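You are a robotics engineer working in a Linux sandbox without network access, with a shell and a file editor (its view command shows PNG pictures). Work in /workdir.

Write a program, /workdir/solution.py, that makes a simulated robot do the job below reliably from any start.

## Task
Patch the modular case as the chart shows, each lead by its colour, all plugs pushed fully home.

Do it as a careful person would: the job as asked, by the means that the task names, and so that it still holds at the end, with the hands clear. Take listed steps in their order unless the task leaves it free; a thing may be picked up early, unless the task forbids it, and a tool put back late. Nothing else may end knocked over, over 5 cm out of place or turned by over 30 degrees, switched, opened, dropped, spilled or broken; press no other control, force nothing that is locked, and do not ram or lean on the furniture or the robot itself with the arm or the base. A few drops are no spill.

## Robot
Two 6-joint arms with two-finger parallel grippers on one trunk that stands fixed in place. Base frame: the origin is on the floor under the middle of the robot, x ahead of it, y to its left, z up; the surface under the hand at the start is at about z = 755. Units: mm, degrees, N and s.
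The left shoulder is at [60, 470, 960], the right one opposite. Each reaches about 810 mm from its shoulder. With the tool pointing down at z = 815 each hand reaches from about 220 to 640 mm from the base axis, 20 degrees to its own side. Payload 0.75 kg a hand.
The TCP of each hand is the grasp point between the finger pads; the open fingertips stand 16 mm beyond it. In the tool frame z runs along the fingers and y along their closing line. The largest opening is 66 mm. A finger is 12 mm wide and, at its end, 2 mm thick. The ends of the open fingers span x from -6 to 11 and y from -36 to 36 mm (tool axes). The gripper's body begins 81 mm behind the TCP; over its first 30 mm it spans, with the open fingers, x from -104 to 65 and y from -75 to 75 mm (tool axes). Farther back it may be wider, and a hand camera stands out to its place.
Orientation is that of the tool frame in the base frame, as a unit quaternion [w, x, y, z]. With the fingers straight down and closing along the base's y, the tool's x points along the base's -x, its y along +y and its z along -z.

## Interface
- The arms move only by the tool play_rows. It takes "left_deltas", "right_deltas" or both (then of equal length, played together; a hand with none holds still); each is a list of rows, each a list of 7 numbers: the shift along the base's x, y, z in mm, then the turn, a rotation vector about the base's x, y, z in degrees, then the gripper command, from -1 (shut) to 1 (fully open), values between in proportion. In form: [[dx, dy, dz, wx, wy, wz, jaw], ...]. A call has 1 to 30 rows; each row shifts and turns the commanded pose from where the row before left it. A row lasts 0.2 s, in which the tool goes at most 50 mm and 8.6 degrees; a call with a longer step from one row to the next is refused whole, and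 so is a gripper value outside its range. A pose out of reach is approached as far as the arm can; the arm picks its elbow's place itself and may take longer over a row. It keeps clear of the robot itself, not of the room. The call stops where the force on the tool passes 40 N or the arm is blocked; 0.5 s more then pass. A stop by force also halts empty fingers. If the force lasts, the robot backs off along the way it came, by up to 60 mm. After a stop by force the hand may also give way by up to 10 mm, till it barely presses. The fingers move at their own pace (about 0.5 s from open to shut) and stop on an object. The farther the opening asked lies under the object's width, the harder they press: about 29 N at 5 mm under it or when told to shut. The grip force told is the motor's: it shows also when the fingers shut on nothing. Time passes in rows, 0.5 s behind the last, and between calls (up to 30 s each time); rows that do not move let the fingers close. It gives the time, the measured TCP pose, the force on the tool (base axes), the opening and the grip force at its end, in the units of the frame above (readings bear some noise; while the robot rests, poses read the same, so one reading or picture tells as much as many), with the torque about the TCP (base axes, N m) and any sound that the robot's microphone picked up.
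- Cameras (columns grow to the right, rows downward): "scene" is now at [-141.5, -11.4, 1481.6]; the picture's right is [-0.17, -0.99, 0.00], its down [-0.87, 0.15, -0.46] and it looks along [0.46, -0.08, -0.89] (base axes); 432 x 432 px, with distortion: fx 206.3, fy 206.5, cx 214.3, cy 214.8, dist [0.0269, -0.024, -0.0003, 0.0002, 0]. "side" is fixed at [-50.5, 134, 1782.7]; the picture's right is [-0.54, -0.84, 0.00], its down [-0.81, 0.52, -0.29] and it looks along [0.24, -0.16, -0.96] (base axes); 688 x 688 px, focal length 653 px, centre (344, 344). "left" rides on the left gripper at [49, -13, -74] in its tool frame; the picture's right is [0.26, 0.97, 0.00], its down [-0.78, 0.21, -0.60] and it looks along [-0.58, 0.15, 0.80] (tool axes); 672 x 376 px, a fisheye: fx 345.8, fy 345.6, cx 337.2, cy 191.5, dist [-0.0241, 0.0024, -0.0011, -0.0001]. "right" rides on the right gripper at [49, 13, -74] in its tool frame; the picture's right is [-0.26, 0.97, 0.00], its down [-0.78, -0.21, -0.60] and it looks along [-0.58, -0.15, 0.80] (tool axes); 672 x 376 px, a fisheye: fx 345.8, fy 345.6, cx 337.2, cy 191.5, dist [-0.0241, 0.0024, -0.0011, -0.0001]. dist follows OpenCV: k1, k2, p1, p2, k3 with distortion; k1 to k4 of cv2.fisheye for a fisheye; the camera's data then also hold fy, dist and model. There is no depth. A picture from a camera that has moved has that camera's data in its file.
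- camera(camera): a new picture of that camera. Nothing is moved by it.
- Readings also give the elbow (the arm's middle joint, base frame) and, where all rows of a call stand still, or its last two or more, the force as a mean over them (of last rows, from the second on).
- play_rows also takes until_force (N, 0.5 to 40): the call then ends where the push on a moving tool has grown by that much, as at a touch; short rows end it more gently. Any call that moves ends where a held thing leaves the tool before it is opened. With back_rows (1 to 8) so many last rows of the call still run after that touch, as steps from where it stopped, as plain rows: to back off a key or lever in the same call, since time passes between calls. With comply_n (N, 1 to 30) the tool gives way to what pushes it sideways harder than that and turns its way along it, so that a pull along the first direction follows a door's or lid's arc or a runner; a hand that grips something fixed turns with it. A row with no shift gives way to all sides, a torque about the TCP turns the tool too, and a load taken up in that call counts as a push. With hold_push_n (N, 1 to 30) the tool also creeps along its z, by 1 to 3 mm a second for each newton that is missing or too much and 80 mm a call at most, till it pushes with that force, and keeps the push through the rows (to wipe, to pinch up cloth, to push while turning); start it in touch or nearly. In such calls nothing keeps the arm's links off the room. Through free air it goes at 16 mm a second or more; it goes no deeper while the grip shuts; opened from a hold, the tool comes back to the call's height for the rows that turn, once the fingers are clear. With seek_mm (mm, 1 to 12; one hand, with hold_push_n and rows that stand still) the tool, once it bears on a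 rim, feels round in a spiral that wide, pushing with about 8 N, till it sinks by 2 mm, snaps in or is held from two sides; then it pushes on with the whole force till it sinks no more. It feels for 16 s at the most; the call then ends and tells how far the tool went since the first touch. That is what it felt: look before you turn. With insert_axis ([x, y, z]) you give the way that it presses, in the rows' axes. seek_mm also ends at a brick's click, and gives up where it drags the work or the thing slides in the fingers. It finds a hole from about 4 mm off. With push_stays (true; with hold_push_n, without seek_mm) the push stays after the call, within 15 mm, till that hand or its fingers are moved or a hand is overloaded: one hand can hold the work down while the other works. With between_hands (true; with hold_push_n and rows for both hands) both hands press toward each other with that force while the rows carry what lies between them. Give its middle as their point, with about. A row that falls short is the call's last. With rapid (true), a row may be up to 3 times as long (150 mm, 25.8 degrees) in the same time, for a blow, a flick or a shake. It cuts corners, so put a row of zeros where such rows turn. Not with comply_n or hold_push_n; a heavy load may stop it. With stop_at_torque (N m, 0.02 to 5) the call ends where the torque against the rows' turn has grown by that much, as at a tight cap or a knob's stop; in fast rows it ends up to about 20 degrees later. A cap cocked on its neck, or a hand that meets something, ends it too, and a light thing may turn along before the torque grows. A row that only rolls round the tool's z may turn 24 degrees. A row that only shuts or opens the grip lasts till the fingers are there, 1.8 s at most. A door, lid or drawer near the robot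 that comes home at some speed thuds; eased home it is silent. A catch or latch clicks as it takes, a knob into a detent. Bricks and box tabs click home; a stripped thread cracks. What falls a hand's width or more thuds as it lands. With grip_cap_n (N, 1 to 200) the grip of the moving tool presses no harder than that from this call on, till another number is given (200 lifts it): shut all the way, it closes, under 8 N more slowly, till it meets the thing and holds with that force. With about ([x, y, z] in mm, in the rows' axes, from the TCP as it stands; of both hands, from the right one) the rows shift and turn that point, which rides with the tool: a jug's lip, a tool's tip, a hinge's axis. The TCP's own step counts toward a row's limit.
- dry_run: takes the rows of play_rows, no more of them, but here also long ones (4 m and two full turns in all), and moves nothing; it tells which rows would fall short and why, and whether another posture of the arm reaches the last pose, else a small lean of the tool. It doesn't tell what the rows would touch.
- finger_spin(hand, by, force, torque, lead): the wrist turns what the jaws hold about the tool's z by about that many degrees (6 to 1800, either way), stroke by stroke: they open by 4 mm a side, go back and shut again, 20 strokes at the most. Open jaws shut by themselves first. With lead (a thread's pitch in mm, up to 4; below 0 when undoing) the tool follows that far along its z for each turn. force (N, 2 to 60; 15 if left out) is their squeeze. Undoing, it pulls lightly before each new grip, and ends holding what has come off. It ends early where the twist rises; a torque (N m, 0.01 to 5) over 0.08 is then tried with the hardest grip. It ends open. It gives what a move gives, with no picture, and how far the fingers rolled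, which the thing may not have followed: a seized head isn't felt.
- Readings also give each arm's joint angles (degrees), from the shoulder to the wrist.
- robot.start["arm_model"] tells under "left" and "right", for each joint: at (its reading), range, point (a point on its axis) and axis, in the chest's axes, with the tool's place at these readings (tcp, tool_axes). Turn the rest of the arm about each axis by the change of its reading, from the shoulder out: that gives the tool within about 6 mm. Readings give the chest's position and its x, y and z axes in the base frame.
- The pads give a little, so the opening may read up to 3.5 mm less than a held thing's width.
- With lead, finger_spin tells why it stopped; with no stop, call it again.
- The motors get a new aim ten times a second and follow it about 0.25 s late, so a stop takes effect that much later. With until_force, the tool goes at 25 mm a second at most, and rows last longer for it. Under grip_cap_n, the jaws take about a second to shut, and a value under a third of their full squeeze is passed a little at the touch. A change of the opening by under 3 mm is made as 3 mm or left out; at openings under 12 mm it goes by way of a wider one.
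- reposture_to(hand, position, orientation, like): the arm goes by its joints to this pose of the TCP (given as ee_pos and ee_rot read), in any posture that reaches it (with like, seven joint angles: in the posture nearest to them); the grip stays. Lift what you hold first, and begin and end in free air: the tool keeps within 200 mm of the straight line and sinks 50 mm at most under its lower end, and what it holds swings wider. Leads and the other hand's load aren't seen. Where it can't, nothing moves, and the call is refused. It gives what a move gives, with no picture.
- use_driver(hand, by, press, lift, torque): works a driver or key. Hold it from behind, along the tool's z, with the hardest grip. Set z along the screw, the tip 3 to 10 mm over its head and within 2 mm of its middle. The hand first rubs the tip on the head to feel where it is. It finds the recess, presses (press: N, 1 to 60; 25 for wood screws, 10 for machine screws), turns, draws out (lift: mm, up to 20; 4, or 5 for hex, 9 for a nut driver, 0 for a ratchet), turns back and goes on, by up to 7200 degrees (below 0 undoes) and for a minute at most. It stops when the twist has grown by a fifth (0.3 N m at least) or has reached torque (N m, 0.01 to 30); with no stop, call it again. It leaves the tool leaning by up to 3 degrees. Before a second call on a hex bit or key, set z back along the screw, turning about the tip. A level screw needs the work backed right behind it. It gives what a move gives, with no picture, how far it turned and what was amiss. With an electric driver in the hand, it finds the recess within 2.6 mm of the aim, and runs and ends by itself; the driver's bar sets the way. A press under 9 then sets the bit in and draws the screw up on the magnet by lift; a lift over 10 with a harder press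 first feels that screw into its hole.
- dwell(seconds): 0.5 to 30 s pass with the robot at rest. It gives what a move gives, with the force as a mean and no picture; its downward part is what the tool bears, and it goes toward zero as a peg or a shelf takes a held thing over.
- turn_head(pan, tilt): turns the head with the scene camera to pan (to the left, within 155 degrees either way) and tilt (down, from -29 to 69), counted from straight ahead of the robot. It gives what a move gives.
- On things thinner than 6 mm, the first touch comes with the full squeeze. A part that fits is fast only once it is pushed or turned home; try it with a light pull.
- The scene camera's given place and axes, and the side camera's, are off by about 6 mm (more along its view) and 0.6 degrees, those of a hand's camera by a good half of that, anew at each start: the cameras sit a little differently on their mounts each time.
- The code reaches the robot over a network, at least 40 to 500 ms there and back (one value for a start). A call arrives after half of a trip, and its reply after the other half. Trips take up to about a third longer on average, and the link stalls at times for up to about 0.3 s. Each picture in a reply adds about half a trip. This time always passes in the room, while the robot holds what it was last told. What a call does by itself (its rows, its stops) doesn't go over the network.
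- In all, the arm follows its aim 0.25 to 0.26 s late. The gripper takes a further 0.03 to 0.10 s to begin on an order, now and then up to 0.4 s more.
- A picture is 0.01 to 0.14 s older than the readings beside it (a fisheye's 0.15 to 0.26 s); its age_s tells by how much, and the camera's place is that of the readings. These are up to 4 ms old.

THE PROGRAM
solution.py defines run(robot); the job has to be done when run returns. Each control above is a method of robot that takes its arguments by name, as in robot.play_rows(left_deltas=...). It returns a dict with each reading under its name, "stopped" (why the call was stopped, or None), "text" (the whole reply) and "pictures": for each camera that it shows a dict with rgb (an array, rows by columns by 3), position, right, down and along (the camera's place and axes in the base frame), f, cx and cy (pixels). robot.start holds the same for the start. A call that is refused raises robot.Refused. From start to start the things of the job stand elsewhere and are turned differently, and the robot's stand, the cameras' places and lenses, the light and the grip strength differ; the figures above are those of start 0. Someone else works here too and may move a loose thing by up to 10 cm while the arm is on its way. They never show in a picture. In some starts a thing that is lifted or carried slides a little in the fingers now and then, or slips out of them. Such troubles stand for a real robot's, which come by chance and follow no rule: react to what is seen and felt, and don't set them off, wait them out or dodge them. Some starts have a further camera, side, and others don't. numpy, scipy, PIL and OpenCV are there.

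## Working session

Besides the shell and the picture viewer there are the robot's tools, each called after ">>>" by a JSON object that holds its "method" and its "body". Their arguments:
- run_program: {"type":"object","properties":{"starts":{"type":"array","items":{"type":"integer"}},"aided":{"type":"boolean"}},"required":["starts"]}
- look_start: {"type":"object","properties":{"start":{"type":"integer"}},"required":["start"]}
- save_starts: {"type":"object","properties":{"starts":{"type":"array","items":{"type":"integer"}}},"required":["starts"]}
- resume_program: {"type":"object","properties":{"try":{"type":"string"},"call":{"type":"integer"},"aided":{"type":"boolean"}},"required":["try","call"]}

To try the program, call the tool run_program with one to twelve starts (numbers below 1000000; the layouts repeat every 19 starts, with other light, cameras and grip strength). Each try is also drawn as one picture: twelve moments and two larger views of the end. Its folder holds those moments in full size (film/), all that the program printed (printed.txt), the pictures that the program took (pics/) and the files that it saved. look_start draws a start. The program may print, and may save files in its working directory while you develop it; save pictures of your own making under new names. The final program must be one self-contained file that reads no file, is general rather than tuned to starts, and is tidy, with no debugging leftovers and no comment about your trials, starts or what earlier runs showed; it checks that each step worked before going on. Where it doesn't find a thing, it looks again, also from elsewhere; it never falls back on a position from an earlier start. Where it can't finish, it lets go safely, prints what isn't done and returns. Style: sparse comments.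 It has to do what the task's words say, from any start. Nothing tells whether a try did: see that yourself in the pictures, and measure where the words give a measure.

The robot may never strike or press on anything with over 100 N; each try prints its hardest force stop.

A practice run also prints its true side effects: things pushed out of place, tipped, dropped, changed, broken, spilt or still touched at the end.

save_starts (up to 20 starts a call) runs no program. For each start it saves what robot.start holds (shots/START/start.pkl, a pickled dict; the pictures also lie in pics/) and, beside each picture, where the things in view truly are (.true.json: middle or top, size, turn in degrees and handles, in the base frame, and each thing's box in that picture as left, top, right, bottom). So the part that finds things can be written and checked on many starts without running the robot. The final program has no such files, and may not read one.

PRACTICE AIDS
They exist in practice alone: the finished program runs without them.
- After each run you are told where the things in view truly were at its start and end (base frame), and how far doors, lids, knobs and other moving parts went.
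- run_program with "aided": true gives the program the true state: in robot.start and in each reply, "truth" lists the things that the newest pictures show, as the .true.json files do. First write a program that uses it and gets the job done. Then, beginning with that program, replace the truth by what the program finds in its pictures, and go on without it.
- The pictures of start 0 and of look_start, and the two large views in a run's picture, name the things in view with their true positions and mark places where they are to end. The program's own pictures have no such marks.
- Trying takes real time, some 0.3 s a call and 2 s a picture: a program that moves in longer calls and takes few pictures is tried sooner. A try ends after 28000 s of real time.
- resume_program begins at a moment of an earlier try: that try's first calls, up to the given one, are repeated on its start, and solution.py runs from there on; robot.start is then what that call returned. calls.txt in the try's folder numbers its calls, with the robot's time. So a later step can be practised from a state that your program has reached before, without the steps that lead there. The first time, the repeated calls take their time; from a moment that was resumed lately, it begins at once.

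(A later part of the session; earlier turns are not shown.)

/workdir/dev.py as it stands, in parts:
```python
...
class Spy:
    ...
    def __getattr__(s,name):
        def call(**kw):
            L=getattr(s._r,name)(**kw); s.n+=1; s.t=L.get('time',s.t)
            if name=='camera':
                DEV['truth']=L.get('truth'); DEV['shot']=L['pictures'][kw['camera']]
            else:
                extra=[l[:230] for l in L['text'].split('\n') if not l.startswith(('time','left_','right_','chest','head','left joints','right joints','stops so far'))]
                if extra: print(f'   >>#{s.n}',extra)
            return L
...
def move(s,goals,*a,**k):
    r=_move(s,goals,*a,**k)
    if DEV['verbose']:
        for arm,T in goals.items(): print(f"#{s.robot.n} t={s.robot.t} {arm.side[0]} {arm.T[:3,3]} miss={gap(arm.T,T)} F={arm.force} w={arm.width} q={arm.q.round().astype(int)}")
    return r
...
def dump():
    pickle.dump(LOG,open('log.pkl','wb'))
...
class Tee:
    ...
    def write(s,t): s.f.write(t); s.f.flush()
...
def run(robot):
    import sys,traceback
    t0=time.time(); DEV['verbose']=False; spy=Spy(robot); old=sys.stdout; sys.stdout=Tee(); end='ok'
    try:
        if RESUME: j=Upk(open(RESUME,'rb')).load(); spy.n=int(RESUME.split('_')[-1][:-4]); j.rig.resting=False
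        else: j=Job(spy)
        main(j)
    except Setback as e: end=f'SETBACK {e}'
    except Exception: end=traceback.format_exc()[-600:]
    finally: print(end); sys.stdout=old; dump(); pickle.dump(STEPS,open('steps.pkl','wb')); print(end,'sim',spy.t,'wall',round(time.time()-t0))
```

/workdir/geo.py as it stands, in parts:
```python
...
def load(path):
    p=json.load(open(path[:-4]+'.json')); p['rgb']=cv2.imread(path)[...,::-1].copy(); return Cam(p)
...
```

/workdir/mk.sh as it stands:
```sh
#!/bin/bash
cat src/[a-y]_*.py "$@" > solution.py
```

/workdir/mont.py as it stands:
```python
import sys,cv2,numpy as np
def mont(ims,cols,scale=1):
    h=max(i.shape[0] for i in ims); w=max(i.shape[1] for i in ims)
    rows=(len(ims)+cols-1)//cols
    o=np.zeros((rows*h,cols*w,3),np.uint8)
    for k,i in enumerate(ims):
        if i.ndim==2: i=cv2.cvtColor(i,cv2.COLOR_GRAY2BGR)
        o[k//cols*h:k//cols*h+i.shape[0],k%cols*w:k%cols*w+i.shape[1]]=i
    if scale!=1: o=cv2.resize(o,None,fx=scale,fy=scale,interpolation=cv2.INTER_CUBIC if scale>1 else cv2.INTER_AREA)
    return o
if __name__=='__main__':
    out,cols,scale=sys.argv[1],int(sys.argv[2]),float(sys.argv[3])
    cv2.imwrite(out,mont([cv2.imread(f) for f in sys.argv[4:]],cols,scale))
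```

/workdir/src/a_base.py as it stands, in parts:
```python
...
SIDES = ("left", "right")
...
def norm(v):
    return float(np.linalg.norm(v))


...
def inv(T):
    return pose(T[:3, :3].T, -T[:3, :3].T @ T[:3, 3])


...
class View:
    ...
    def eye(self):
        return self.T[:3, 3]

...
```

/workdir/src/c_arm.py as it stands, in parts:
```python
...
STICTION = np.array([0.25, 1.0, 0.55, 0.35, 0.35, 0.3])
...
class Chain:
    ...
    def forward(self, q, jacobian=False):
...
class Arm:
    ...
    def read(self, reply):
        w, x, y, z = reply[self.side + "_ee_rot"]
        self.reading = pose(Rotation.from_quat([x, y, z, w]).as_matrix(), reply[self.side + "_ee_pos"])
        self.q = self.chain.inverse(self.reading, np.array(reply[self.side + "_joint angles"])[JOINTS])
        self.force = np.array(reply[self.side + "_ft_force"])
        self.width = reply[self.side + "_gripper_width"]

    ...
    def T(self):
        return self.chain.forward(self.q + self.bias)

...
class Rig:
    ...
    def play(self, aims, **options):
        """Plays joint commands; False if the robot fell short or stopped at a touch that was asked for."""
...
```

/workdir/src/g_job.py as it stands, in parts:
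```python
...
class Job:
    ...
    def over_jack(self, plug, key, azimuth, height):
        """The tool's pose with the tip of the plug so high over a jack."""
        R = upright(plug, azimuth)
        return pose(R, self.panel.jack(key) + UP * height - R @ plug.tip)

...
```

```bash
cd /workdir && sed 's/\[ */[/g; s/  */ /g' runs/013_start0/out.txt | cut -c1-220 | head -150
```

```text
{'green': [(0, 0), (1, 5)], 'purple': [(0, 1), (1, 6)], 'white': [(0, 2), (1, 3)], 'orange': [(0, 3), (0, 7)], 'blue': [(0, 5), (1, 7)], 'red': [(1, 0), (1, 2)]} [310.8 -50.8 807.1]
{'red': ['[0.50 c=[273.5 201.5 763.2] ax=[0.13, -0.99, 0.0]]', '[0.50 c=[309.4 207.2 763.2] ax=[0.18, -0.98, 0.0]]'], 'orange': ['[0.54 c=[456.4 216.3 763.1] ax=[-0.01, -1.0, 0.0]]', '[0.54 c=[420.2 217.2 763.1] ax=[0.01
#65 t=98 p19 state orange [] []
#72 t=108 p21 lying [0.63 c=[455.3 217. 764.1] ax=[-0.0, -1.0, 0.0]] | T z=762 err=[3.3 -1. 2.1] tilt 90.0/90 dir 0.1
#73 t=109 p21 down 9 [0.4 0.3 8.9 -0. -0.1 0.1] [1.6 -1.5 3.4]
#74 t=110 p21 down 4 [-0.2 -1.2 4.8 0.1 -0.1 0.2] [3.1 -0.7 4.2]
#75 t=111 p21 down 1.5 [1.8 0.2 1.7 -0. -0.4 -0.4] [-11.7 3.8 2.9]
#76 t=112 p21 down 0 [-1.4 -0.8 -0.1 -0.2 0.3 0.4] [4.8 -0.7 3.3]
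#80 t=115 p22 held l 0.61 n1 slant 67.2 c=[1.6 0. 10.6] tip=[43.1 -0. 28.1] (alone 0.61 67.2 0.0) w=12.5 | T z=808 err=[3.8 -1.9 3.5] tilt 91.8/90 dir 2.7
#80 t=115 p22 state orange ['l'] []
#85 t=123 p22 pivot [2.2 1.7 -2.6 0.9 0.2 0.4] [9.6 -7.6 -2.6]
#88 t=125 p23 held l 0.65 n1 slant 25.0 c=[3.1 0.2 9.4] tip=[22.1 0.2 50.2] (alone 0.65 25.0 0.0) w=12.7 | T z=825 err=[2.6 -1.1 1.8] tilt 24.5/25 dir 1.1
#94 t=139 p24 hanging [0.59 c=[165.4 12.4 916.7] ax=[0.02, 0.11, -0.99]] | T z=904 err=[19.5 -13.6 2.8] tilt 6.3/6 [20.3 18.4 21.1]
#96 t=141 p25 hanging [0.58 c=[165.6 6.1 917.2] ax=[0.02, 0.08, -1.0]] | T z=904 err=[7.8 -13.2 3.3] tilt 4.6/3 [20.5 12.1 21.6]
#99 t=145 p26 near [0.26 c=[165.6 6.1 917.2] ax=[0.02, 0.08, -1.0]] | T z=903 err=[10.8 -12.1 4.3] tilt 4.6/3
#102 t=147 p27 near [0.68 c=[159.6 17.6 914.2] ax=[-0.03, 0.05, -1.0]] | T z=903 err=[3.3 0.1 1.2] tilt 3.4/3
#108 t=154 p28 there [0.63 c=[159.9 16.5 914.8] ax=[-0.03, 0.06, -1.0]] | T z=903 err=[3.6 -0.9 1.9] tilt 4.0/3 [4.7 15. 16.8] 1.0
#112 t=160 p29 held r 0.65 n1 slant 25.7 c=[4. 0.4 15.8] tip=[23.6 1.1 56.4] (alone 0.65 25.7 0.0) w=12.7 | T z=936 err=[3.1 -0.7 1.3] tilt 0.7/1 dir 0.7
#113 t=160 p30 held l 0.66 n2 slant 25.4 c=[3. 0.3 9.6] tip=[22.3 0. 50.2] (alone 0.67 25.5 0.1) w=12.7 | T z=943 err=[2.4 -0.7 -1.4] tilt 0.6/1 dir 0.6
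#113 t=160 p30 state orange ['l', 'r'] []
#113 t=160 p30 insert left orange (0, 3) -70 17.567150652677924 True
#115 t=165 p30 lower 25 [0.3 2.4 24.1] [2.2 -3.6 5.5] [-1. 1. 1. 1. -1. -1.]
#117 t=166 p31 held l 0.66 n3 slant 25.8 c=[2.7 0.3 10. ] tip=[22.3 0.1 50.5] (alone 0.69 26.2 0.3) w=12.7 | T z=866 err=[2.4 -0.7 -0.2] tilt 0.6/1 dir 2.2
#117 t=166 p31 drift 11 [-0. -0.2 0.3]
#118 t=168 p31 lower 10 [-0.7 0.3 9.1] [2.5 -3.6 4.9] [1. 1. 1. 1. -1. -1.]
#120 t=169 p32 held l 0.66 n3 slant 25.8 c=[2.5 0.3 10.2] tip=[22.2 0.1 50.7] (alone 0.65 25.7 0.2) w=12.7 | T z=851 err=[3.7 -1.7 -0.3] tilt 0.2/1 dir 0.2
#120 t=169 p32 drift 10 [-0.4 -0.1 -0.1]
#121 t=170 p32 lower 6 [-0.1 0.3 5.9] [1.3 -4.1 4.7] [-1. 1. 1. 1. -1. -1.]
#122 t=171 p32 lower 3 [1. 0.9 2.8] [2.1 -3. 4.5] [1. 1. 1. -1. -1. -1.]
#123 t=172 p32 lower 2 [-2.4 -0.7 1.5] [0.4 -3.3 5.1] [1. 1. 1. 1. -1. 1.]
#124 t=173 p32 lower 1.5 [1.7 1.6 -0.8] [-2.2 3.6 2.2] [-1. 1. 1. -1. -1. 1.]
#125 t=174 p32 lower 1 [-1.4 0.5 -0.9] [-0.3 1.8 -4.8] [1. -1. 1. 1. -1. -1.]
#126 t=174 p32 lower 1 [0.6 -1. 1.9] [-1.8 4.4 -6.1] [-1. -1. -1. 1. 1. -1.]
#127 t=176 p32 lower -6 [0.9 0. -3.7] [1.1 -4.6 5.5] [-1. 1. 1. 1. -1. -1.]
#129 t=177 p33 held l 0.66 n3 slant 26.4 c=[2.4 0.3 10.5] tip=[22.4 0.2 50.8] (alone 0.66 26.5 0.1) w=12.7 | T z=839 err=[4.1 -1.7 -0.7] tilt 0.2/1 dir 0.2
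#129 t=177 p33 entered 3.8999817196548747
#130 t=178 p33 push 15 [0.7 0.2 -11.7] [2.1 -2.7 6.5] 
#131 t=180 p33 push 22 [0.6 -0.7 -17.3] [-4. 12.7 4.7] 
#132 t=181 p33 push 27 [1.6 -2.5 -17.5] [-2.4 9.8 10.5] 
#133 t=182 p33 push 30 [2. -2.7 -18.3] [-0.1 1.5 16.4] 
#134 t=183 p33 push 32 [1.9 -2.7 -18.3] [-4.1 12.5 13. ] 
#135 t=185 p33 push 34 [2.1 -3. -18.4] [-7.9 20.4 18.3] 
#136 t=186 p33 push 36 [2.6 -4.5 -19. ] [-6.4 15.7 17.6] 
#138 t=188 p34 held l 0.57 n1 slant 31.5 c=[2.9 0.4 9. ] tip=[26.4 0.1 47.3] (alone 0.57 31.5 0.0) w=12.7 | T z=825 err=[4.4 -1.2 -0.7] tilt 3.2/2 dir 1.6
#142 t=192 p35 standing [0.57 c=[290.5 -31.5 833.5] ax=[-0.0, 0.01, -1.0]] | T z=825 err=[3.5 -1.4 -1.5] tilt 0.8/1 dir 2.5 [0.2 -0.2 -18.7]
#144 t=197 p35 state orange ['r'] [(0, 3)]
#144 t=197 p35 insert right orange (0, 7) 90 19.0 True
#146 t=201 p35 lower 25 [-2.4 -0.6 25. ] [1.6 0.8 4.2] [1. 1. 1. 1. -1. -1.]
#148 t=202 p36 held r 0.62 n2 slant 26.4 c=[3.4 0.1 17. ] tip=[23.4 0.7 57.4] (alone 0.62 26.8 1.1) w=12.7 | T z=866 err=[2.8 -0.1 -0.7] tilt 0.6/1 dir 1.1
#148 t=202 p36 drift 13 [0.6 -0.5 0.4]
#149 t=204 p36 lower 10 [1.4 -0.3 9.7] [0.5 0.8 4.8] [-1. 1. 1. 1. -1. -1.]
#151 t=204 p37 held r 0.60 n3 slant 26.8 c=[3.2 0. 17.6] tip=[23.4 0.6 57.8] (alone 0.57 27.4 0.6) w=12.7 | T z=851 err=[2.7 -0.5 -0.3] tilt 0.5/0 dir 0.5
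#151 t=204 p37 drift 12 [0.5 -0.2 0.2]
#152 t=206 p37 lower 6 [0.2 -0.6 5.8] [2.4 1. 5.2] [-1. 1. 1. 1. -1. -1.]
#153 t=207 p37 lower 3 [0.7 -1.1 3.6] [1.6 1.4 6.2] [-1. 1. 1. 1. -1. -1.]
#154 t=208 p37 lower 2 [-1.6 2.6 2.5] [-5.7 -5.3 3.1] [1. 1. -1. 1. 1. -1.]
#155 t=208 p37 lower 1.5 [1.3 -0.5 1.7] [8.8 6.6 -4.2] [1. -1. 1. -1. -1. 1.]
#156 t=209 p37 lower 1 [1.1 0.8 1.7] [9.4 8.4 -2.9] [-1. -1. 1. 1. -1. -1.]
#157 t=210 p37 lower 1 [0.8 -0.7 0.5] [-7.3 -5.2 0.3] [-1. 1. -1. -1. 1. 1.]
#158 t=211 p37 lower -6 [-0.4 0.3 -5.6] [3.3 1.3 5.6] [1. 1. 1. 1. -1. -1.]
#160 t=212 p38 held r 0.59 n3 slant 26.6 c=[2.8 -0.1 18.2] tip=[23. 0.1 58.4] (alone 0.61 25.9 0.4) w=12.7 | T z=837 err=[3.2 0.1 -1.2] tilt 0.6/1 dir 1.4
#160 t=212 p38 entered 5.931182237298003
#161 t=214 p38 push 15 [0.5 0.8 -13.4] [-1.5 -0.5 8.9] 
#162 t=215 p38 push 22 [0.1 1. -19.3] [-1.7 -4. 10.5] 
#163 t=216 p38 push 27 [1. 3.2 -20.8] [0.5 -2.8 18.3] 
#164 t=217 p38 push 30 [1.3 3.7 -21.1] [-3.2 -6.7 21. ] 
#165 t=218 p38 push 32 [0.5 2.7 -25. ] [-4.7 -3.2 14.7] 
#166 t=220 p38 push 34 [0.9 3.4 -25.9] [-17.2 -14.2 22.7] 
#167 t=221 p38 push 36 [0.8 3.6 -27.2] [-2.2 -6.6 23. ] 
#169 t=222 p39 held r 0.54 n1 slant 49.5 c=[6.9 0.6 15.5] tip=[41. 3.5 44.7] (alone 0.54 49.5 0.0) w=12.7 | T z=817 err=[1.7 -6.6 -1.2] tilt 21.7/1 dir 20.0
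#173 t=226 p40 standing [0.56 c=[289.5 -190.4 826.5] ax=[-0.0, 0.01, -1.0]] | T z=817 err=[2.4 -0.3 -0.5] tilt 0.8/1 dir 2.5 [-0.1 0.8 -25.3]
#175 t=230 p40 state white [] []
#182 t=240 p42 lying [0.66 c=[291.6 -318.4 762. ] ax=[0.04, 1.0, 0.0]] | T z=762 err=[2. -0.4 0. ] tilt 90.0/90 dir 0.5
#183 t=241 p42 down 9 [1.2 2.9 9.7 0.2 -0.1 -0. ] [-6.7 -3.5 5.9]
#184 t=242 p42 down 4 [-1.2 -1.5 4. -0.1 0.3 -0.4] [2.4 0.7 4.9]
#185 t=243 p42 down 1.5 [-0. 0.2 1.5 -0. -0.1 0.1] [-7.4 -2.7 5.7]
#186 t=244 p42 down 0 [1.2 0.7 -1.2 -0. -0.1 0.3] [-6.1 -2.9 5.8]
#190 t=248 p43 held r 0.65 n1 slant 64.7 c=[2.1 0.3 10.9] tip=[42.7 0. 30.2] (alone 0.65 64.7 0.0) w=12.5 | T z=810 err=[2. -0.8 0.3] tilt 90.1/90 dir 0.4
#190 t=248 p43 state white ['r'] []
#195 t=255 p43 pivot [-0.8 -3. -1.9 -1.2 0.9 -0.3] [9.1 3.8 -3.2]
#198 t=257 p44 held r 0.65 n1 slant 29.0 c=[2.3 0.3 9.3] tip=[24.1 -0.4 48.6] (alone 0.65 29.0 0.0) w=12.7 | T z=827 err=[2.4 -0.7 0.4] tilt 27.5/28 dir 1.5
#204 t=272 p45 hanging [0.62 c=[141.5 10. 917.2] ax=[-0.04, -0.01, -1.0]] | T z=905 err=[-3.9 16.9 2.2] tilt 2.4/2 [-4.2 5.2 17.1]
#206 t=273 p46 hanging [0.57 c=[151.1 -1.3 915.2] ax=[-0.01, -0.04, -1.0]] | T z=904 err=[5. 4.3 1.2] tilt 2.5/2 dir 0.9 [5.3 -6.1 15. ]
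#208 t=275 p47 hanging [0.57 c=[153.7 -6.5 914.8] ax=[0.02, -0.09, -1.0]] | T z=904 err=[4.9 2.6 0.9] tilt 5.3/2 dir 3.5 [7.9 -11.3 14.7]
#210 t=277 p48 hanging [0.58 c=[153.6 -10.4 913.2] ax=[0.01, -0.08, -1.0]] | T z=903 err=[2.8 1.9 0.3] tilt 4.5/3 [7.9 -15.2 13.1]
#212 t=279 p49 hanging [0.59 c=[151.7 -8.7 912.9] ax=[0.0, -0.06, -1.0]] | T z=903 err=[2.7 2.6 -0.1] tilt 3.6/3 [6. -13.6 12.8]
#214 t=281 p50 hanging [0.60 c=[151.6 -8.4 913.1] ax=[0.0, -0.06, -1.0]] | T z=903 err=[2.6 3. 0.1] tilt 3.7/3 [5.9 -13.2 13. ]
#217 t=284 p51 near [0.51 c=[152.9 -10.4 913. ] ax=[-0.01, -0.05, -1.0]] | T z=903 err=[3.8 1. 0. ] tilt 3.2/3
#220 t=287 p52 near [0.64 c=[152. -10.2 912.6] ax=[-0.0, -0.05, -1.0]] | T z=903 err=[3. 1.3 -0.3] tilt 3.1/3
#226 t=293 p53 there [0.63 c=[152.1 -10.9 913.1] ax=[-0.01, -0.05, -1.0]] | T z=903 err=[3. 0.6 0.1] tilt 2.9/3 [1.9 -12.4 16.9] -1.0
#230 t=299 p54 held l 0.69 n1 slant 26.8 c=[-0.2 0.2 17.1] tip=[20. -1. 57.3] (alone 0.69 26.8 0.0) w=12.7 | T z=942 err=[2.4 0.1 -1.2] tilt 0.8/1 dir 0.8
#231 t=299 p55 held r 0.66 n2 slant 28.6 c=[2.5 0.3 9. ] tip=[24.1 0. 48.5] (alone 0.71 28.7 0.2) w=12.7 | T z=940 err=[3.4 -1.2 1.3] tilt 2.4/4 dir 1.8
#231 t=299 p55 state white ['r', 'l'] []
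#231 t=299 p55 insert right white (1, 3) 80 15.429415744040085 True
#233 t=304 p55 lower 25 [-2.3 -1.2 26.6] [1.7 2.8 5.3] [1. 1. 1. 1. -1. -1.]
#235 t=306 p56 held r 0.63 n3 slant 28.9 c=[2.4 0.2 9.3] tip=[24.1 0.1 48.7] (alone 0.58 29.3 0.3) w=12.7 | T z=868 err=[2.7 -1.5 0.1] tilt 0.8/1 dir 1.7
#235 t=306 p56 drift 10 [-0.5 -0.1 0.2]
#236 t=307 p56 lower 10 [0.2 0.7 8.9] [0.9 1. 5. ] [1. 1. 1. 1. -1. -1.]
#238 t=308 p57 held r 0.60 n3 slant 29.0 c=[2.3 0.2 9.4] tip=[24.1 0.2 48.8] (alone 0.54 30.0 0.5) w=12.7 | T z=850 err=[2.8 -1.5 0.1] tilt 0.1/1 dir 1.7
#238 t=308 p57 drift 9 [-0.6 -0.4 0.4]
#239 t=310 p57 lower 6 [-0.2 -0. 5.6] [1.1 1.5 4.6] [1. 1. 1. 1. -1. 1.]
#240 t=310 p57 lower 3 [0.6 1.4 4.6] [-6.6 -10.8 2.2] [1. 1. -1. 1. -1. -1.]
#241 t=311 p57 lower 2 [0.8 0.8 2.8] [0. -0.6 4.3] [1. 1. 1. 1. -1. -1.]
#242 t=312 p57 lower 1.5 [2.8 -0.7 1.7] [-0.2 2.1 3.5] [-1. 1. 1. 1. -1. -1.]
#243 t=313 p57 lower 1 [-2. -1.3 -0.1] [1.9 2.1 2.9] [1. 1. 1. 1. 1. 1.]
#244 t=314 p57 lower 1 [1.1 0.6 1.6] [-7.6 -11.4 2.4] [1. 1. -1. -1. -1. -1.]
#245 t=315 p57 lower -6 [0.5 1.9 -0.6] [-1.9 -4.1 10.2] [1. 1. 1. 1. -1. -1.]
#247 t=316 p58 held r 0.55 n3 slant 30.1 c=[2. 0. 10.1] tip=[24.5 0.1 49. ] (alone 0.57 30.5 0.3) w=12.7 | T z=841 err=[2.9 -1.4 -0.3] tilt 0.4/1 dir 2.1
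#247 t=316 p58 entered 0.9640986221552339
#248 t=317 p58 lower 25 [2.2 0. 21.6] [-0.8 0.1 -7.5] [-1. -1. -1. -1. 1. 1.]
#250 t=318 p59 held r 0.56 n3 slant 30.5 c=[1.9 0. 10.2] tip=[24.8 0.1 49. ] (alone 0.59 30.6 0.1) w=12.7 | T z=865 err=[3.7 -1.1 -0.7] tilt 1.0/1 dir 0.8
#250 t=318 p59 drift 9 [-0.9 -0.1 0.5]
#251 t=320 p59 lower 10 [0.5 -0.1 14.3] [1.4 1.9 5. ] [-1. 1. 1. 1. -1. -1.]
#253 t=321 p60 held r 0.59 n3 slant 30.7 c=[1.9 0. 10.2] tip=[24.8 0. 48.9] (alone 0.61 30.6 0.2) w=12.7 | T z=856 err=[3.2 -0.1 -0.5] tilt 0.4/0 dir 2.2
#253 t=321 p60 drift 11 [-0.9 -0.6 0.5]
#254 t=322 p60 lower 6 [-1.7 1.9 6.7] [-5.9 -8.6 2. ] [1. 1. -1. 1. -1. 1.]
#255 t=323 p60 lower 3 [1.6 -1.1 2.3] [1.9 2.4 4.9] [-1. 1. 1. -1. -1. -1.]
#256 t=324 p60 lower 2 [0.7 0.4 3.2] [-7.9 -9.4 0.9] [-1. 1. -1. 1. 1. 1.]
#257 t=325 p60 lower 1.5 [-2.8 0.1 0. ] [1.9 2.3 4.8] [1. 1. 1. 1. -1. -1.]
#258 t=326 p60 lower 1 [4. -0.2 2. ] [-7.6 -9.5 0.8] [-1. 1. -1. -1. -1. 1.]
#259 t=326 p60 lower 1 [-3.9 0.3 0. ] [2.8 2.6 5.5] [1. 1. 1. 1. 1. -1.]
#260 t=328 p60 lower -6 [0.2 -0.6 -4.3] [-0.2 1.5 5.4] [-1. 1. 1. 1. -1. -1.]
#262 t=329 p61 held r 0.55 n1 slant 34.3 c=[1.5 -0.3 11.5] tip=[26.9 0.3 48.7] (alone 0.55 34.3 0.0) w=12.7 | T z=837 err=[4. -0.3 -1.1] tilt 3.9/0 dir 1.8
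#262 t=329 p61 entered 5.6049843445874785
#263 t=330 p61 push 15 [-0.5 -1. -14.4] [0.6 3.9 7.5] 
#264 t=331 p61 push 22 [-0.3 -0.2 -16.8] [-1.7 -0.2 9.3] 
#265 t=332 p61 push 27 [0.5 2. -18.8] [-12. -14.2 14.1] 
#266 t=334 p61 push 30 [0.7 2.7 -19.1] [-12. -20.3 18.1] 
#267 t=335 p61 push 32 [0.8 3. -19.2] [-2.9 -9.1 21.5] 
#268 t=336 p61 push 34 [0.8 3.4 -19.3] [-14.2 -21.9 21.9] 
#269 t=338 p61 push 36 [1. 3.3 -19.4] [-13.1 -22.8 23.6] 
#271 t=339 p62 held r 0.48 n2 slant 34.9 c=[2. 0.1 9.1] tip=[27.8 0.7 46. ] (alone 0.54 38.3 2.4) w=12.7 | T z=824 err=[3.7 -0.5 -0.1] tilt 0.8/2 dir 3.1
#275 t=344 p63 standing [0.31 c=[332.6 -30.4 833.6] ax=[-0.0, -0.0, -1.0]] | T z=824 err=[3.5 -0.4 -0.4] tilt 0.2/0 dir 1.7 [-0.2 -0.2 -18.1]
#277 t=348 p63 state white ['l'] [(1, 3)]
#277 t=348 p63 insert left white (0, 2) -90 19.0 True
#279 t=352 p63 lower 25 [-2.4 -1.1 25.9] [3.5 -2.8 5.3] [1. 1. 1. 1. -1. -1.]
#281 t=353 p64 held l 0.57 n1 slant 28.0 c=[-0.4 0.2 17.6] tip=[20.7 -0.3 57.4] (alone 0.57 28.0 0.0) w=12.7 | T z=868 err=[2.7 -0.9 -0.5] tilt 1.0/0
#281 t=353 p64 drift 8 [-0.3 -0.2 0.1]
#282 t=355 p64 lower 10 [1.6 1.3 9.7] [1.6 -3. 4.6] [-1. 1. 1. 1. -1. -1.]
#284 t=356 p65 held l 0.59 n2 slant 28.0 c=[-0.5 0.2 17.7] tip=[20.7 -0.4 57.4] (alone 0.62 28.0 0.1) w=12.7 | T z=851 err=[3.7 -0.7 0.3] tilt 0.2/1
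#284 t=356 p65 drift 10 [-0.4 0. -0.2]
#285 t=357 p65 lower 6 [-1.4 0.3 5.5] [2.6 -3. 4.7] [1. 1. 1. 1. -1. -1.]
#286 t=358 p65 lower 3 [-0.3 -0.7 3.1] [2. -3.5 5. ] [-1. 1. 1. 1. -1. -1.]
#287 t=359 p65 lower 2 [-0.4 1. 2.4] [-6.7 11.6 0.2] [1. 1. -1. -1. 1. 1.]
#288 t=360 p65 lower 1.5 [-0.3 -0.7 1. ] [2.3 -3.4 5. ] [-1. 1. 1. 1. -1. -1.]
#289 t=360 p65 lower 1 [0.2 0.6 1. ] [-7.8 12.6 0.3] [1. 1. -1. -1. 1. 1.]
#290 t=361 p65 lower 1 [0.2 -0.6 0.4] [6.9 -11.3 -1.8] [-1. -1. 1. 1. -1. -1.]
#291 t=362 p65 lower -6 [0.4 0.8 -5.6] [1.2 -1. 3.6] [-1. 1. 1. 1. -1. -1.]
#293 t=363 p66 held l 0.56 n1 slant 24.8 c=[0.1 0. 15.9] tip=[19. -0.4 56.8] (alone 0.56 24.8 0.0) w=12.7 | T z=837 err=[3.2 -0.2 0.9] tilt 3.2/1
#293 t=363 p66 entered 4.386177889942246
```

```bash
cd /workdir && ls runs/013_start0 | head -30; head -c 1500 runs/013_start0/calls.txt; echo; sed -n 125,140p runs/013_start0/calls.txt | cut -c1-400; sed 's/\[ */[/g; s/  */ /g' runs/013_start0/out.txt | cut -c1-220 | tail -n +151
```

```text
calls.txt
ck_113.pkl
ck_144.pkl
ck_175.pkl
ck_190.pkl
ck_231.pkl
ck_277.pkl
ck_65.pkl
ck_80.pkl
film
film.png
log.pkl
out.txt
pics
printed.txt
solution.py
steps.pkl
1 2.4 s play_rows
2 3.5 s dwell
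3 3.5 s camera
4 7.2 s play_rows
5 8.3 s dwell
6 8.3 s camera
7 9.9 s play_rows
8 10.9 s dwell
9 11.0 s camera
10 12.8 s play_rows
11 13.9 s dwell
12 14.0 s camera
13 17.3 s play_rows
14 18.3 s dwell
15 18.4 s camera
16 20.5 s play_rows
17 21.5 s dwell
18 21.6 s camera
19 23.3 s play_rows
20 24.4 s dwell
21 24.4 s camera
22 26.9 s play_rows
23 28.0 s dwell
24 28.1 s camera
25 32.2 s play_rows
26 33.3 s dwell
27 33.4 s camera
28 36.2 s play_rows
29 37.3 s dwell
30 37.3 s camera
31 40.5 s play_rows
32 41.5 s dwell
33 41.6 s camera
34 49.1 s play_rows
35 52.1 s play_rows
36 53.2 s dwell
37 53.2 s camera
38 54.5 s play_rows
39 55.6 s dwell
40 55.6 s camera
41 57.5 s play_rows
42 58.6 s dwell
43 58.6 s camera
44 61.8 s play_rows
45 62.9 s dwell
46 62.9 s camera
47 65.8 s play_rows
48 66.8 s dwell
49 66.9 s camera
50 69.2 s play_rows
51 70.3 s dwell
52 70.4 s camera
53 73.4 s play_rows
54 74.5 s dwell
55 74.5 s camera
56 79.3 s play_rows
57 80.4 s dwell
58 80.5 s camera
59 84.0 s play_rows
60 85.0 s dwell
61 85.1 s camera
62 88.9 s play_rows
63 90.0 s dwell
64 90.0 s camera
65 97.6 s play_rows
66 103.0 s play_rows
67 104.2 s play_rows
68 105.3 s dwell
69 105.3 s camera
70 106.7 s play_rows
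71 107.8 s dwell
72 107.8 s camera
73 109.2 s play_rows
74 110.0 s play_rows
75 110.7 s play_rows
76 111.5 s play_rows
77 112.9 s play_rows
78 114.0 s play_rows
79 115.1 s dwell
80 115.2 s camera
81 117.2 s play_rows
82 118.4 s play_rows
83 119.3 s play_rows
84 120
125 173.6 s play_rows
126 174.3 s play_rows
127 175.5 s play_rows
128 176.6 s dwell
129 176.6 s camera
130 178.3 s play_rows
131 179.5 s play_rows
132 180.7 s play_rows
133 182.1 s play_rows
134 183.4 s play_rows
135 184.8 s play_rows
136 186.5 s play_rows
137 187.6 s dwell
138 187.6 s camera
139 189.7 s play_rows
140 191.3 s play_rows
#294 t=365 p66 push 15 [0. -0.7 -10.6] [-7.2 15.2 6. ] 
#295 t=366 p66 push 22 [1.5 -2.2 -10.9] [-10.7 19. 15.2] 
#296 t=368 p66 push 27 [1.8 -3.2 -11.6] [-0.2 6.6 20.8] 
#297 t=370 p66 push 30 [1.8 -4.2 -12.9] [-9.8 20.1 19.3] 
#298 t=371 p66 push 32 [1.4 -4.9 -13.7] [-0.6 6.4 23. ] 
#299 t=373 p66 push 34 [1.7 -5.6 -15.1] [-12.2 23.7 21.8] 
#300 t=375 p66 push 36 [1.7 -6. -15.3] [-6. 10. 25.4] 
#302 t=376 p67 held l 0.49 n1 slant 28.5 c=[-0.5 0.5 12.4] tip=[21. -0.5 52. ] (alone 0.49 28.5 0.0) w=12.8 | T z=830 err=[4.6 -3. 0.4] tilt 1.6/3 dir 2.6
#306 t=380 p68 standing [0.26 c=[290.2 9.4 840.4] ax=[-0.0, -0.01, -1.0]] | T z=831 err=[3.1 -1.7 -0.6] tilt 0.7/1 [-0.1 -0.3 -12. ]
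ok
```

```bash
cd /workdir && sed 's/\[ */[/g; s/  */ /g' runs/013_start18/out.txt | cut -c1-200 | grep -E "push|standing|insert|entered|>>|lead:" | head -70; sed 's/\[ */[/g; s/  */ /g' runs/013_start12/out.txt | cut -c1-400 | head -20;  sed 's/\[ */[/g; s/  */ /g' runs/013_start7/out.txt | cut -c1-400 | head
```

```text
orange lead: the plug is no longer where it was seen
#131 t=200 p35 insert left orange (0, 3) -70 16.467964608885836 True
#147 t=217 p38 entered 4.139335489345058
#148 t=219 p38 push 15 [0.4 -0.3 -11. ] [2. -1.7 7.3] 
#149 t=220 p38 push 22 [0.9 -1.7 -15.6] [1.8 -2.8 9.3] 
#150 t=221 p38 push 27 [1.4 -2.6 -17.9] [-0.9 5.5 12.2] 
#151 t=223 p38 push 30 [1.3 -2.8 -17.9] [-1.8 8.2 13.9] 
#152 t=224 p38 push 32 [1.6 -2.9 -18. ] [-1.3 4.8 17.9] 
#153 t=226 p38 push 34 [1.7 -3.1 -18.1] [-5.6 18.9 17.3] 
#154 t=227 p38 push 36 [2.1 -4.1 -19.4] [-6.9 19.6 19.4] 
#160 t=233 p40 standing [0.53 c=[277.3 -22.1 834.4] ax=[0.02, -0.03, -1.0]] | T z=825 err=[0.5 -2.3 -0.6] tilt 1.8/0 dir 1.8 [0.8 -1.3 -18.4]
#162 t=238 p40 insert right orange (0, 7) 100 18.23630571280114 True
#177 t=253 p43 entered 7.838101334801536
#178 t=255 p43 push 15 [0.8 1.6 -13.2] [-1. 1.3 9.4] 
#179 t=256 p43 push 22 [0.7 1.9 -18.6] [0.6 1.4 9.8] 
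#180 t=257 p43 push 27 [1.1 3. -20.6] [-3.4 -2. 15.8] 
#181 t=258 p43 push 30 [1.1 3.8 -21.1] [-4.4 -8.1 19.3] 
#182 t=260 p43 push 32 [1.5 3.4 -23.1] [-16.6 -15.7 20.6] 
#183 t=261 p43 push 34 [1.4 3.8 -24. ] [-4.2 -8. 25.9] 
#184 t=262 p43 push 36 [1.2 3.2 -26.4] [-14.4 -16.9 22.9] 
#190 t=269 p45 standing [0.58 c=[273.5 -180.3 831.5] ax=[-0.0, -0.05, -1.0]] | T z=823 err=[-1.5 -0.8 -1.4] tilt 3.1/1 dir 3.1 [0.1 -1. -20.6]
#244 t=341 p58 insert right white (1, 3) 80 16.274365130128103 True
#260 t=359 p61 entered -0.02489664621009524
#275 t=373 p64 entered 0.44463256940412066
#290 t=388 p67 entered 4.539793887610017
#291 t=390 p67 push 15 [-0.3 -0.6 -10.2] [-8.2 -13. 5.4] 
#292 t=391 p67 push 22 [0.4 1.8 -10.7] [-10.8 -19.9 15.6] 
#293 t=392 p67 push 27 [0.8 2.9 -11.4] [-5.1 -10. 18.2] 
#294 t=394 p67 push 30 [1.1 3. -11.9] [-13. -20.4 18.5] 
#295 t=396 p67 push 32 [1.4 4.4 -13.7] [-12. -18.3 20.2] 
#296 t=398 p67 push 34 [1.2 5.5 -14.2] [-13.5 -17. 19.3] 
#297 t=400 p67 push 36 [1.2 3.8 -21.8] [-2.8 -2.9 18.4] 
 >>#300 ["right hand out of reach, approached as far as the arm can: row 1 (row 1: the arm can't take that pose from this posture; short by 0.0 mm and 3.0 degrees)"]
#303 t=406 p69 standing [0.28 c=[319. -23.1 834.2] ax=[0.0, 0.0, -1.0]] | T z=823 err=[-1. -2.1 1.2] tilt 0.0/1 dir 1.8 [-0.4 -0.3 -17.7]
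#305 t=411 p69 insert left white (0, 2) -70 20.0 True
#321 t=427 p72 entered 3.457958560216639
#322 t=430 p72 push 15 [0.8 -0.2 -11.1] [1.8 -2.3 9.2] 
#323 t=431 p72 push 22 [1.7 -2.7 -12.5] [0.1 1.3 14. ] 
#324 t=432 p72 push 27 [2.1 -3.8 -12.9] [-4.9 9.2 20.1] 
#325 t=434 p72 push 30 [2.5 -4.2 -13.2] [-2.9 6.4 22.1] 
#326 t=435 p72 push 32 [2.7 -4.4 -13.9] [-10.9 21.2 19.6] 
#327 t=437 p72 push 34 [3.2 -5.5 -14.9] [-10.6 19.5 19.8] 
#328 t=439 p72 push 36 [3.6 -7.1 -16.6] [-9.2 17.7 20.4] 
#334 t=445 p74 standing [0.32 c=[278.1 18.1 839.4] ax=[0.0, 0.0, -1.0]] | T z=830 err=[0.1 -1.9 -0.6] tilt 0.2/1 dir 1.9 [0.3 0. -13.5]
{'green': [(0, 0), (1, 5)], 'purple': [(0, 1), (1, 6)], 'white': [(0, 2), (1, 3)], 'orange': [(0, 3), (0, 7)], 'blue': [(0, 5), (1, 7)], 'red': [(1, 0), (1, 2)]} [395.5 12.6 806.6]
{'red': ['[0.57 c=[344.7 290.9 763.8] ax=[0.03, -1.0, 0.0]]', '[0.56 c=[380.6 292.6 763.8] ax=[0.06, -1.0, 0.0]]'], 'orange': ['[0.52 c=[514.2 276.4 763.9] ax=[0.04, -1.0, 0.0]]', '[0.51 c=[549.6 276.5 763.9] ax=[-0.0, -1.0, 0.0]]'], 'yellow': [], 'green': ['[0.55 c=[446. 291.5 763.8] ax=[-0.13, -0.99, 0.0]]', '[0.54 c=[481.5 287. 763.8] ax=[-0.13, -0.99, 0.0]]'], 'blue': ['[0.61 c=[474. -248.4 76
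#65 t=122 p19 state orange [] []
orange lead: the plug is no longer where it was seen
#78 t=148 p21 state orange [] []
orange lead: the plug is no longer where it was seen
#96 t=188 p24 state orange [] []
orange lead: the plug is no longer where it was seen
#113 t=226 p27 state orange [] []
orange lead: the plug is no longer where it was seen
SETBACK the plug is no longer where it was seen
SETBACK the panel was not seen well enough
```

```bash
cd /workdir && cat tl.py | head -60; cat > t19.py <<'E'
import pickle,sys,numpy as np
from tl import *
np.set_printoptions(precision=2,suppress=True,linewidth=200)
st=pickle.load(open('shots/0/start.pkl','rb'))
A=[];b=[]
for run in ('013_start0','013_start18'):
    S=pickle.load(open(f'runs/{run}/steps.pkl','rb'))
    for side in SIDES:
        ch=Chain(st,side); T=[s for s in S if s['side']==side]
        for p,s in zip(T,T[1:]):
            if np.abs(s['q1']-s['q0']).max()>4 or np.abs(p['q1']-s['q0']).max()>0.05 or s['n']-p['n']>3: continue
            aim1=np.where(np.abs(s['goal']-s['q0'])>0.04,s['goal']+STICTION*s['h1'],s['aim0'])
            de=aim1-s['aim0']-(s['q1']-s['q0'])
            _,J=ch.forward(s['q1'],True)   # mm/deg, deg/deg
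            Jm=np.vstack([J[:3]/1000/np.radians(1),J[3:]])
            M=np.linalg.inv(Jm.T)[:3]*np.radians(de)
            A.append(M); b.append(s['F']-p['F'])
A=np.array(A);b=np.array(b); w=np.ones(len(A))
for it in range(8):
    k=np.linalg.lstsq((A*w[:,None,None]).reshape(-1,6),(b*w[:,None]).ravel(),rcond=None)[0]
    r=np.linalg.norm(A@k-b,axis=1); w=1/np.sqrt(1+(r/1.5)**2)
print(len(A),k,np.percentile(r,[25,50,75,90]),np.percentile(np.linalg.norm(b,axis=1),[25,50,75,90]))
E
python3 t19.py
```

```text
import glob,pickle,json,time,sys,os
for f in sorted(glob.glob('/workdir/src/[a-y]_*.py')): exec(compile(open(f).read(),f,'exec'))
from mont import mont
np.set_printoptions(precision=2,suppress=True,linewidth=200)
def loadv(path):
    p=json.load(open(path[:-4]+'.json')); p['rgb']=cv2.imread(path)[...,::-1].copy(); return View(p)
def save(path,rgb): cv2.imwrite(path,np.ascontiguousarray(rgb[...,::-1]) if rgb.ndim==3 else rgb)
def quatR(q): return Rotation.from_quat([q[1],q[2],q[3],q[0]]).as_matrix()
OFF={0:(0,0),1:(50,-50),2:(50,50),3:(50,0),4:(50,-100),5:(100,50),6:(100,50),7:(0,-150),8:(-50,-100),9:(0,0),10:(150,0),11:(150,0),12:(100,50),13:(50,-50),14:(-50,-50),15:(50,50),16:(0,-50),17:(50,-100),18:(0,0)}
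def loadlog(run): return pickle.load(open(f'/workdir/runs/{run}/log.pkl','rb'))
def viewof(e,key='T'):
    sh=dict(e['shot'])
    if 'rgb' not in sh: sh['rgb']=cv2.imdecode(sh['jpg'],1)[...,::-1].copy()
    v=View(sh); v.T=e[key]; return v
class FakeArm: pass
def fullview(L,i,cast=None):
    e=L[i]; v=viewof(e); a=FakeArm(); A=e['arms'][e['cam']]; a.side=e['cam']; a.sign=1 if a.side=='left' else -1
    a.mount=A['mount']; a.cast=A.get('cast') if cast is None else cast; v.arm=a; v.width=A['width']; v.q=A['q']; v.tool=A['T']; return v
def tplugs(truth,name):
    P=[t for t in truth or [] if t['name']==name+' modular plug']; L=[t for t in truth or [] if t['name']==name+' modular lead']; out=[]
    for t in P:
        c=np.array(t['centre']); d=None
        if L and 'corners' in L[0]:
            rear=min(np.array(L[0]['corners']),key=lambda k:abs(norm(k-c)-33))
            if abs(norm(rear-c)-33)<3: d=unit(c-rear)
        out.append((c,d,t['tilt']))
    return out
def drawplug(im,v,p,col=(0,255,0)):
    pts=placed(p.outline(v.eye)[0],v.eye,p.centre[None],p.axis[None])[0]
    for u in v.project(pts): cv2.circle(im,tuple(int(round(x*16)) for x in u),10,col,-1,cv2.LINE_AA,4)
154 [ -59.09  -91.29 -207.6    22.26    5.22    5.74] [2.8  4.15 6.53 8.43] [ 3.09 11.75 16.44 19.21]
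```

```bash
cd /workdir && python3 - <<'E'
import re
s=open('dev.py').read()
s=s.replace("""            L=getattr(s._r,name)(**kw); s.n+=1; s.t=L.get('time',s.t)
""","""            L=getattr(s._r,name)(**kw); s.n+=1; s.t=L.get('time',s.t)
            CALLS.append((s.n,name,kw,{k:v for k,v in L.items() if k not in('pictures','truth')}))
""").replace("LOG=[];","LOG=[]; CALLS=[];").replace("pickle.dump(STEPS,open('steps.pkl','wb'));","pickle.dump(STEPS,open('steps.pkl','wb')); pickle.dump(CALLS,open('calls.pkl','wb'));")
open('dev.py','w').write(s)
E
cat > e13.py <<'E'
RESUME='/workdir/runs/013_start0/ck_113.pkl'
def main(j):
    rig=j.rig; DEV['colour']='orange'; R=[]
    L,Rr=j.arms
    rig.move({L:j.over_jack(j.held[L],(0,2),-70,60),Rr:j.over_jack(j.held[Rr],(0,7),80,60)},speed=20)
    for k in range(6):
        d=[0.12,0.25,0.15,0.15,0.15,0.15][k]
        for sgn in [1]*4+[-1]*12+[1]*10+[-1]*2:
            rig.play({a:[a.aim+np.eye(6)[k]*d*sgn] for a in j.arms})
            R.append((k,{a.side:(a.aim.copy(),a.q.copy(),a.force,rig.reply[a.side+'_moment'],rig.reply[a.side+'_joint angles']) for a in j.arms}))
    pickle.dump(R,open('stair.pkl','wb'))
E
./mk.sh dev.py e13.py
```

```text
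(no output)
```

>>> {"method": "resume_program", "body": {"try": "013_start0", "call": 113, "aided": true}}

```text
start 0: the program ran to its end; ended at 294 s after 169 calls; force stops 0; side effects: mod orange a is still touched; mod orange b is still touched; picture: runs/014_start0/film.png
truly, at the start (base frame, mm): red modular lead middle [273.0, 301.0, 758.0]; red modular plug middle [271.0, 194.0, 762.0], turned 57.0 degrees; red modular plug middle [307.0, 199.0, 762.0], turned -180.0 degrees; white modular lead middle [267.0, -413.0, 758.0]; white modular plug middle [254.0, -306.0, 762.0], turned 143.0 degrees; white modular plug middle [290.0, -308.0, 762.0], turned 36.0 degrees; green modular lead middle [360.0, 297.0, 758.0]; green modular plug middle [342.0, 190.0, 762.0], turned 11.0 degrees; green modular plug middle [378.0, 190.0, 762.0], turned 167.0 degrees; blue modular lead middle [336.0, -408.0, 758.0]; blue modular plug middle [328.0, -301.0, 762.0], turned 159.0 degrees; blue modular plug middle [364.0, -304.0, 762.0], turned 50.0 degrees; orange modular lead middle [434.0, 315.0, 758.0]; orange modular plug middle [416.0, 209.0, 762.0], turned 12.0 degrees; orange modular plug middle [452.0, 208.0, 762.0], turned 173.0 degrees; purple modular lead middle [434.0, -417.0, 758.0]
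truly, at the end (base frame, mm): red modular lead middle [273.0, 301.0, 758.0]; red modular plug middle [271.0, 194.0, 762.0], turned 57.0 degrees; red modular plug middle [307.0, 199.0, 762.0], turned -180.0 degrees; white modular lead middle [267.0, -413.0, 758.0]; white modular plug middle [254.0, -306.0, 762.0], turned 143.0 degrees; white modular plug middle [290.0, -308.0, 762.0], turned 36.0 degrees; green modular lead middle [360.0, 297.0, 758.0]; green modular plug middle [342.0, 190.0, 762.0], turned 11.0 degrees; green modular plug middle [378.0, 190.0, 762.0], turned 146.0 degrees; blue modular lead middle [336.0, -408.0, 758.0]; blue modular plug middle [328.0, -301.0, 762.0], turned 159.0 degrees; blue modular plug middle [364.0, -304.0, 762.0], turned 50.0 degrees; orange modular lead middle [282.0, -93.0, 983.0]; orange modular plug middle [287.0, -187.0, 903.0], turned -16.0 degrees; orange modular plug middle [287.0, 9.0, 897.0], turned 104.0 degrees; purple modular lead middle [434.0, -417.0, 758.0]
ok sim 293.8 wall 216
```

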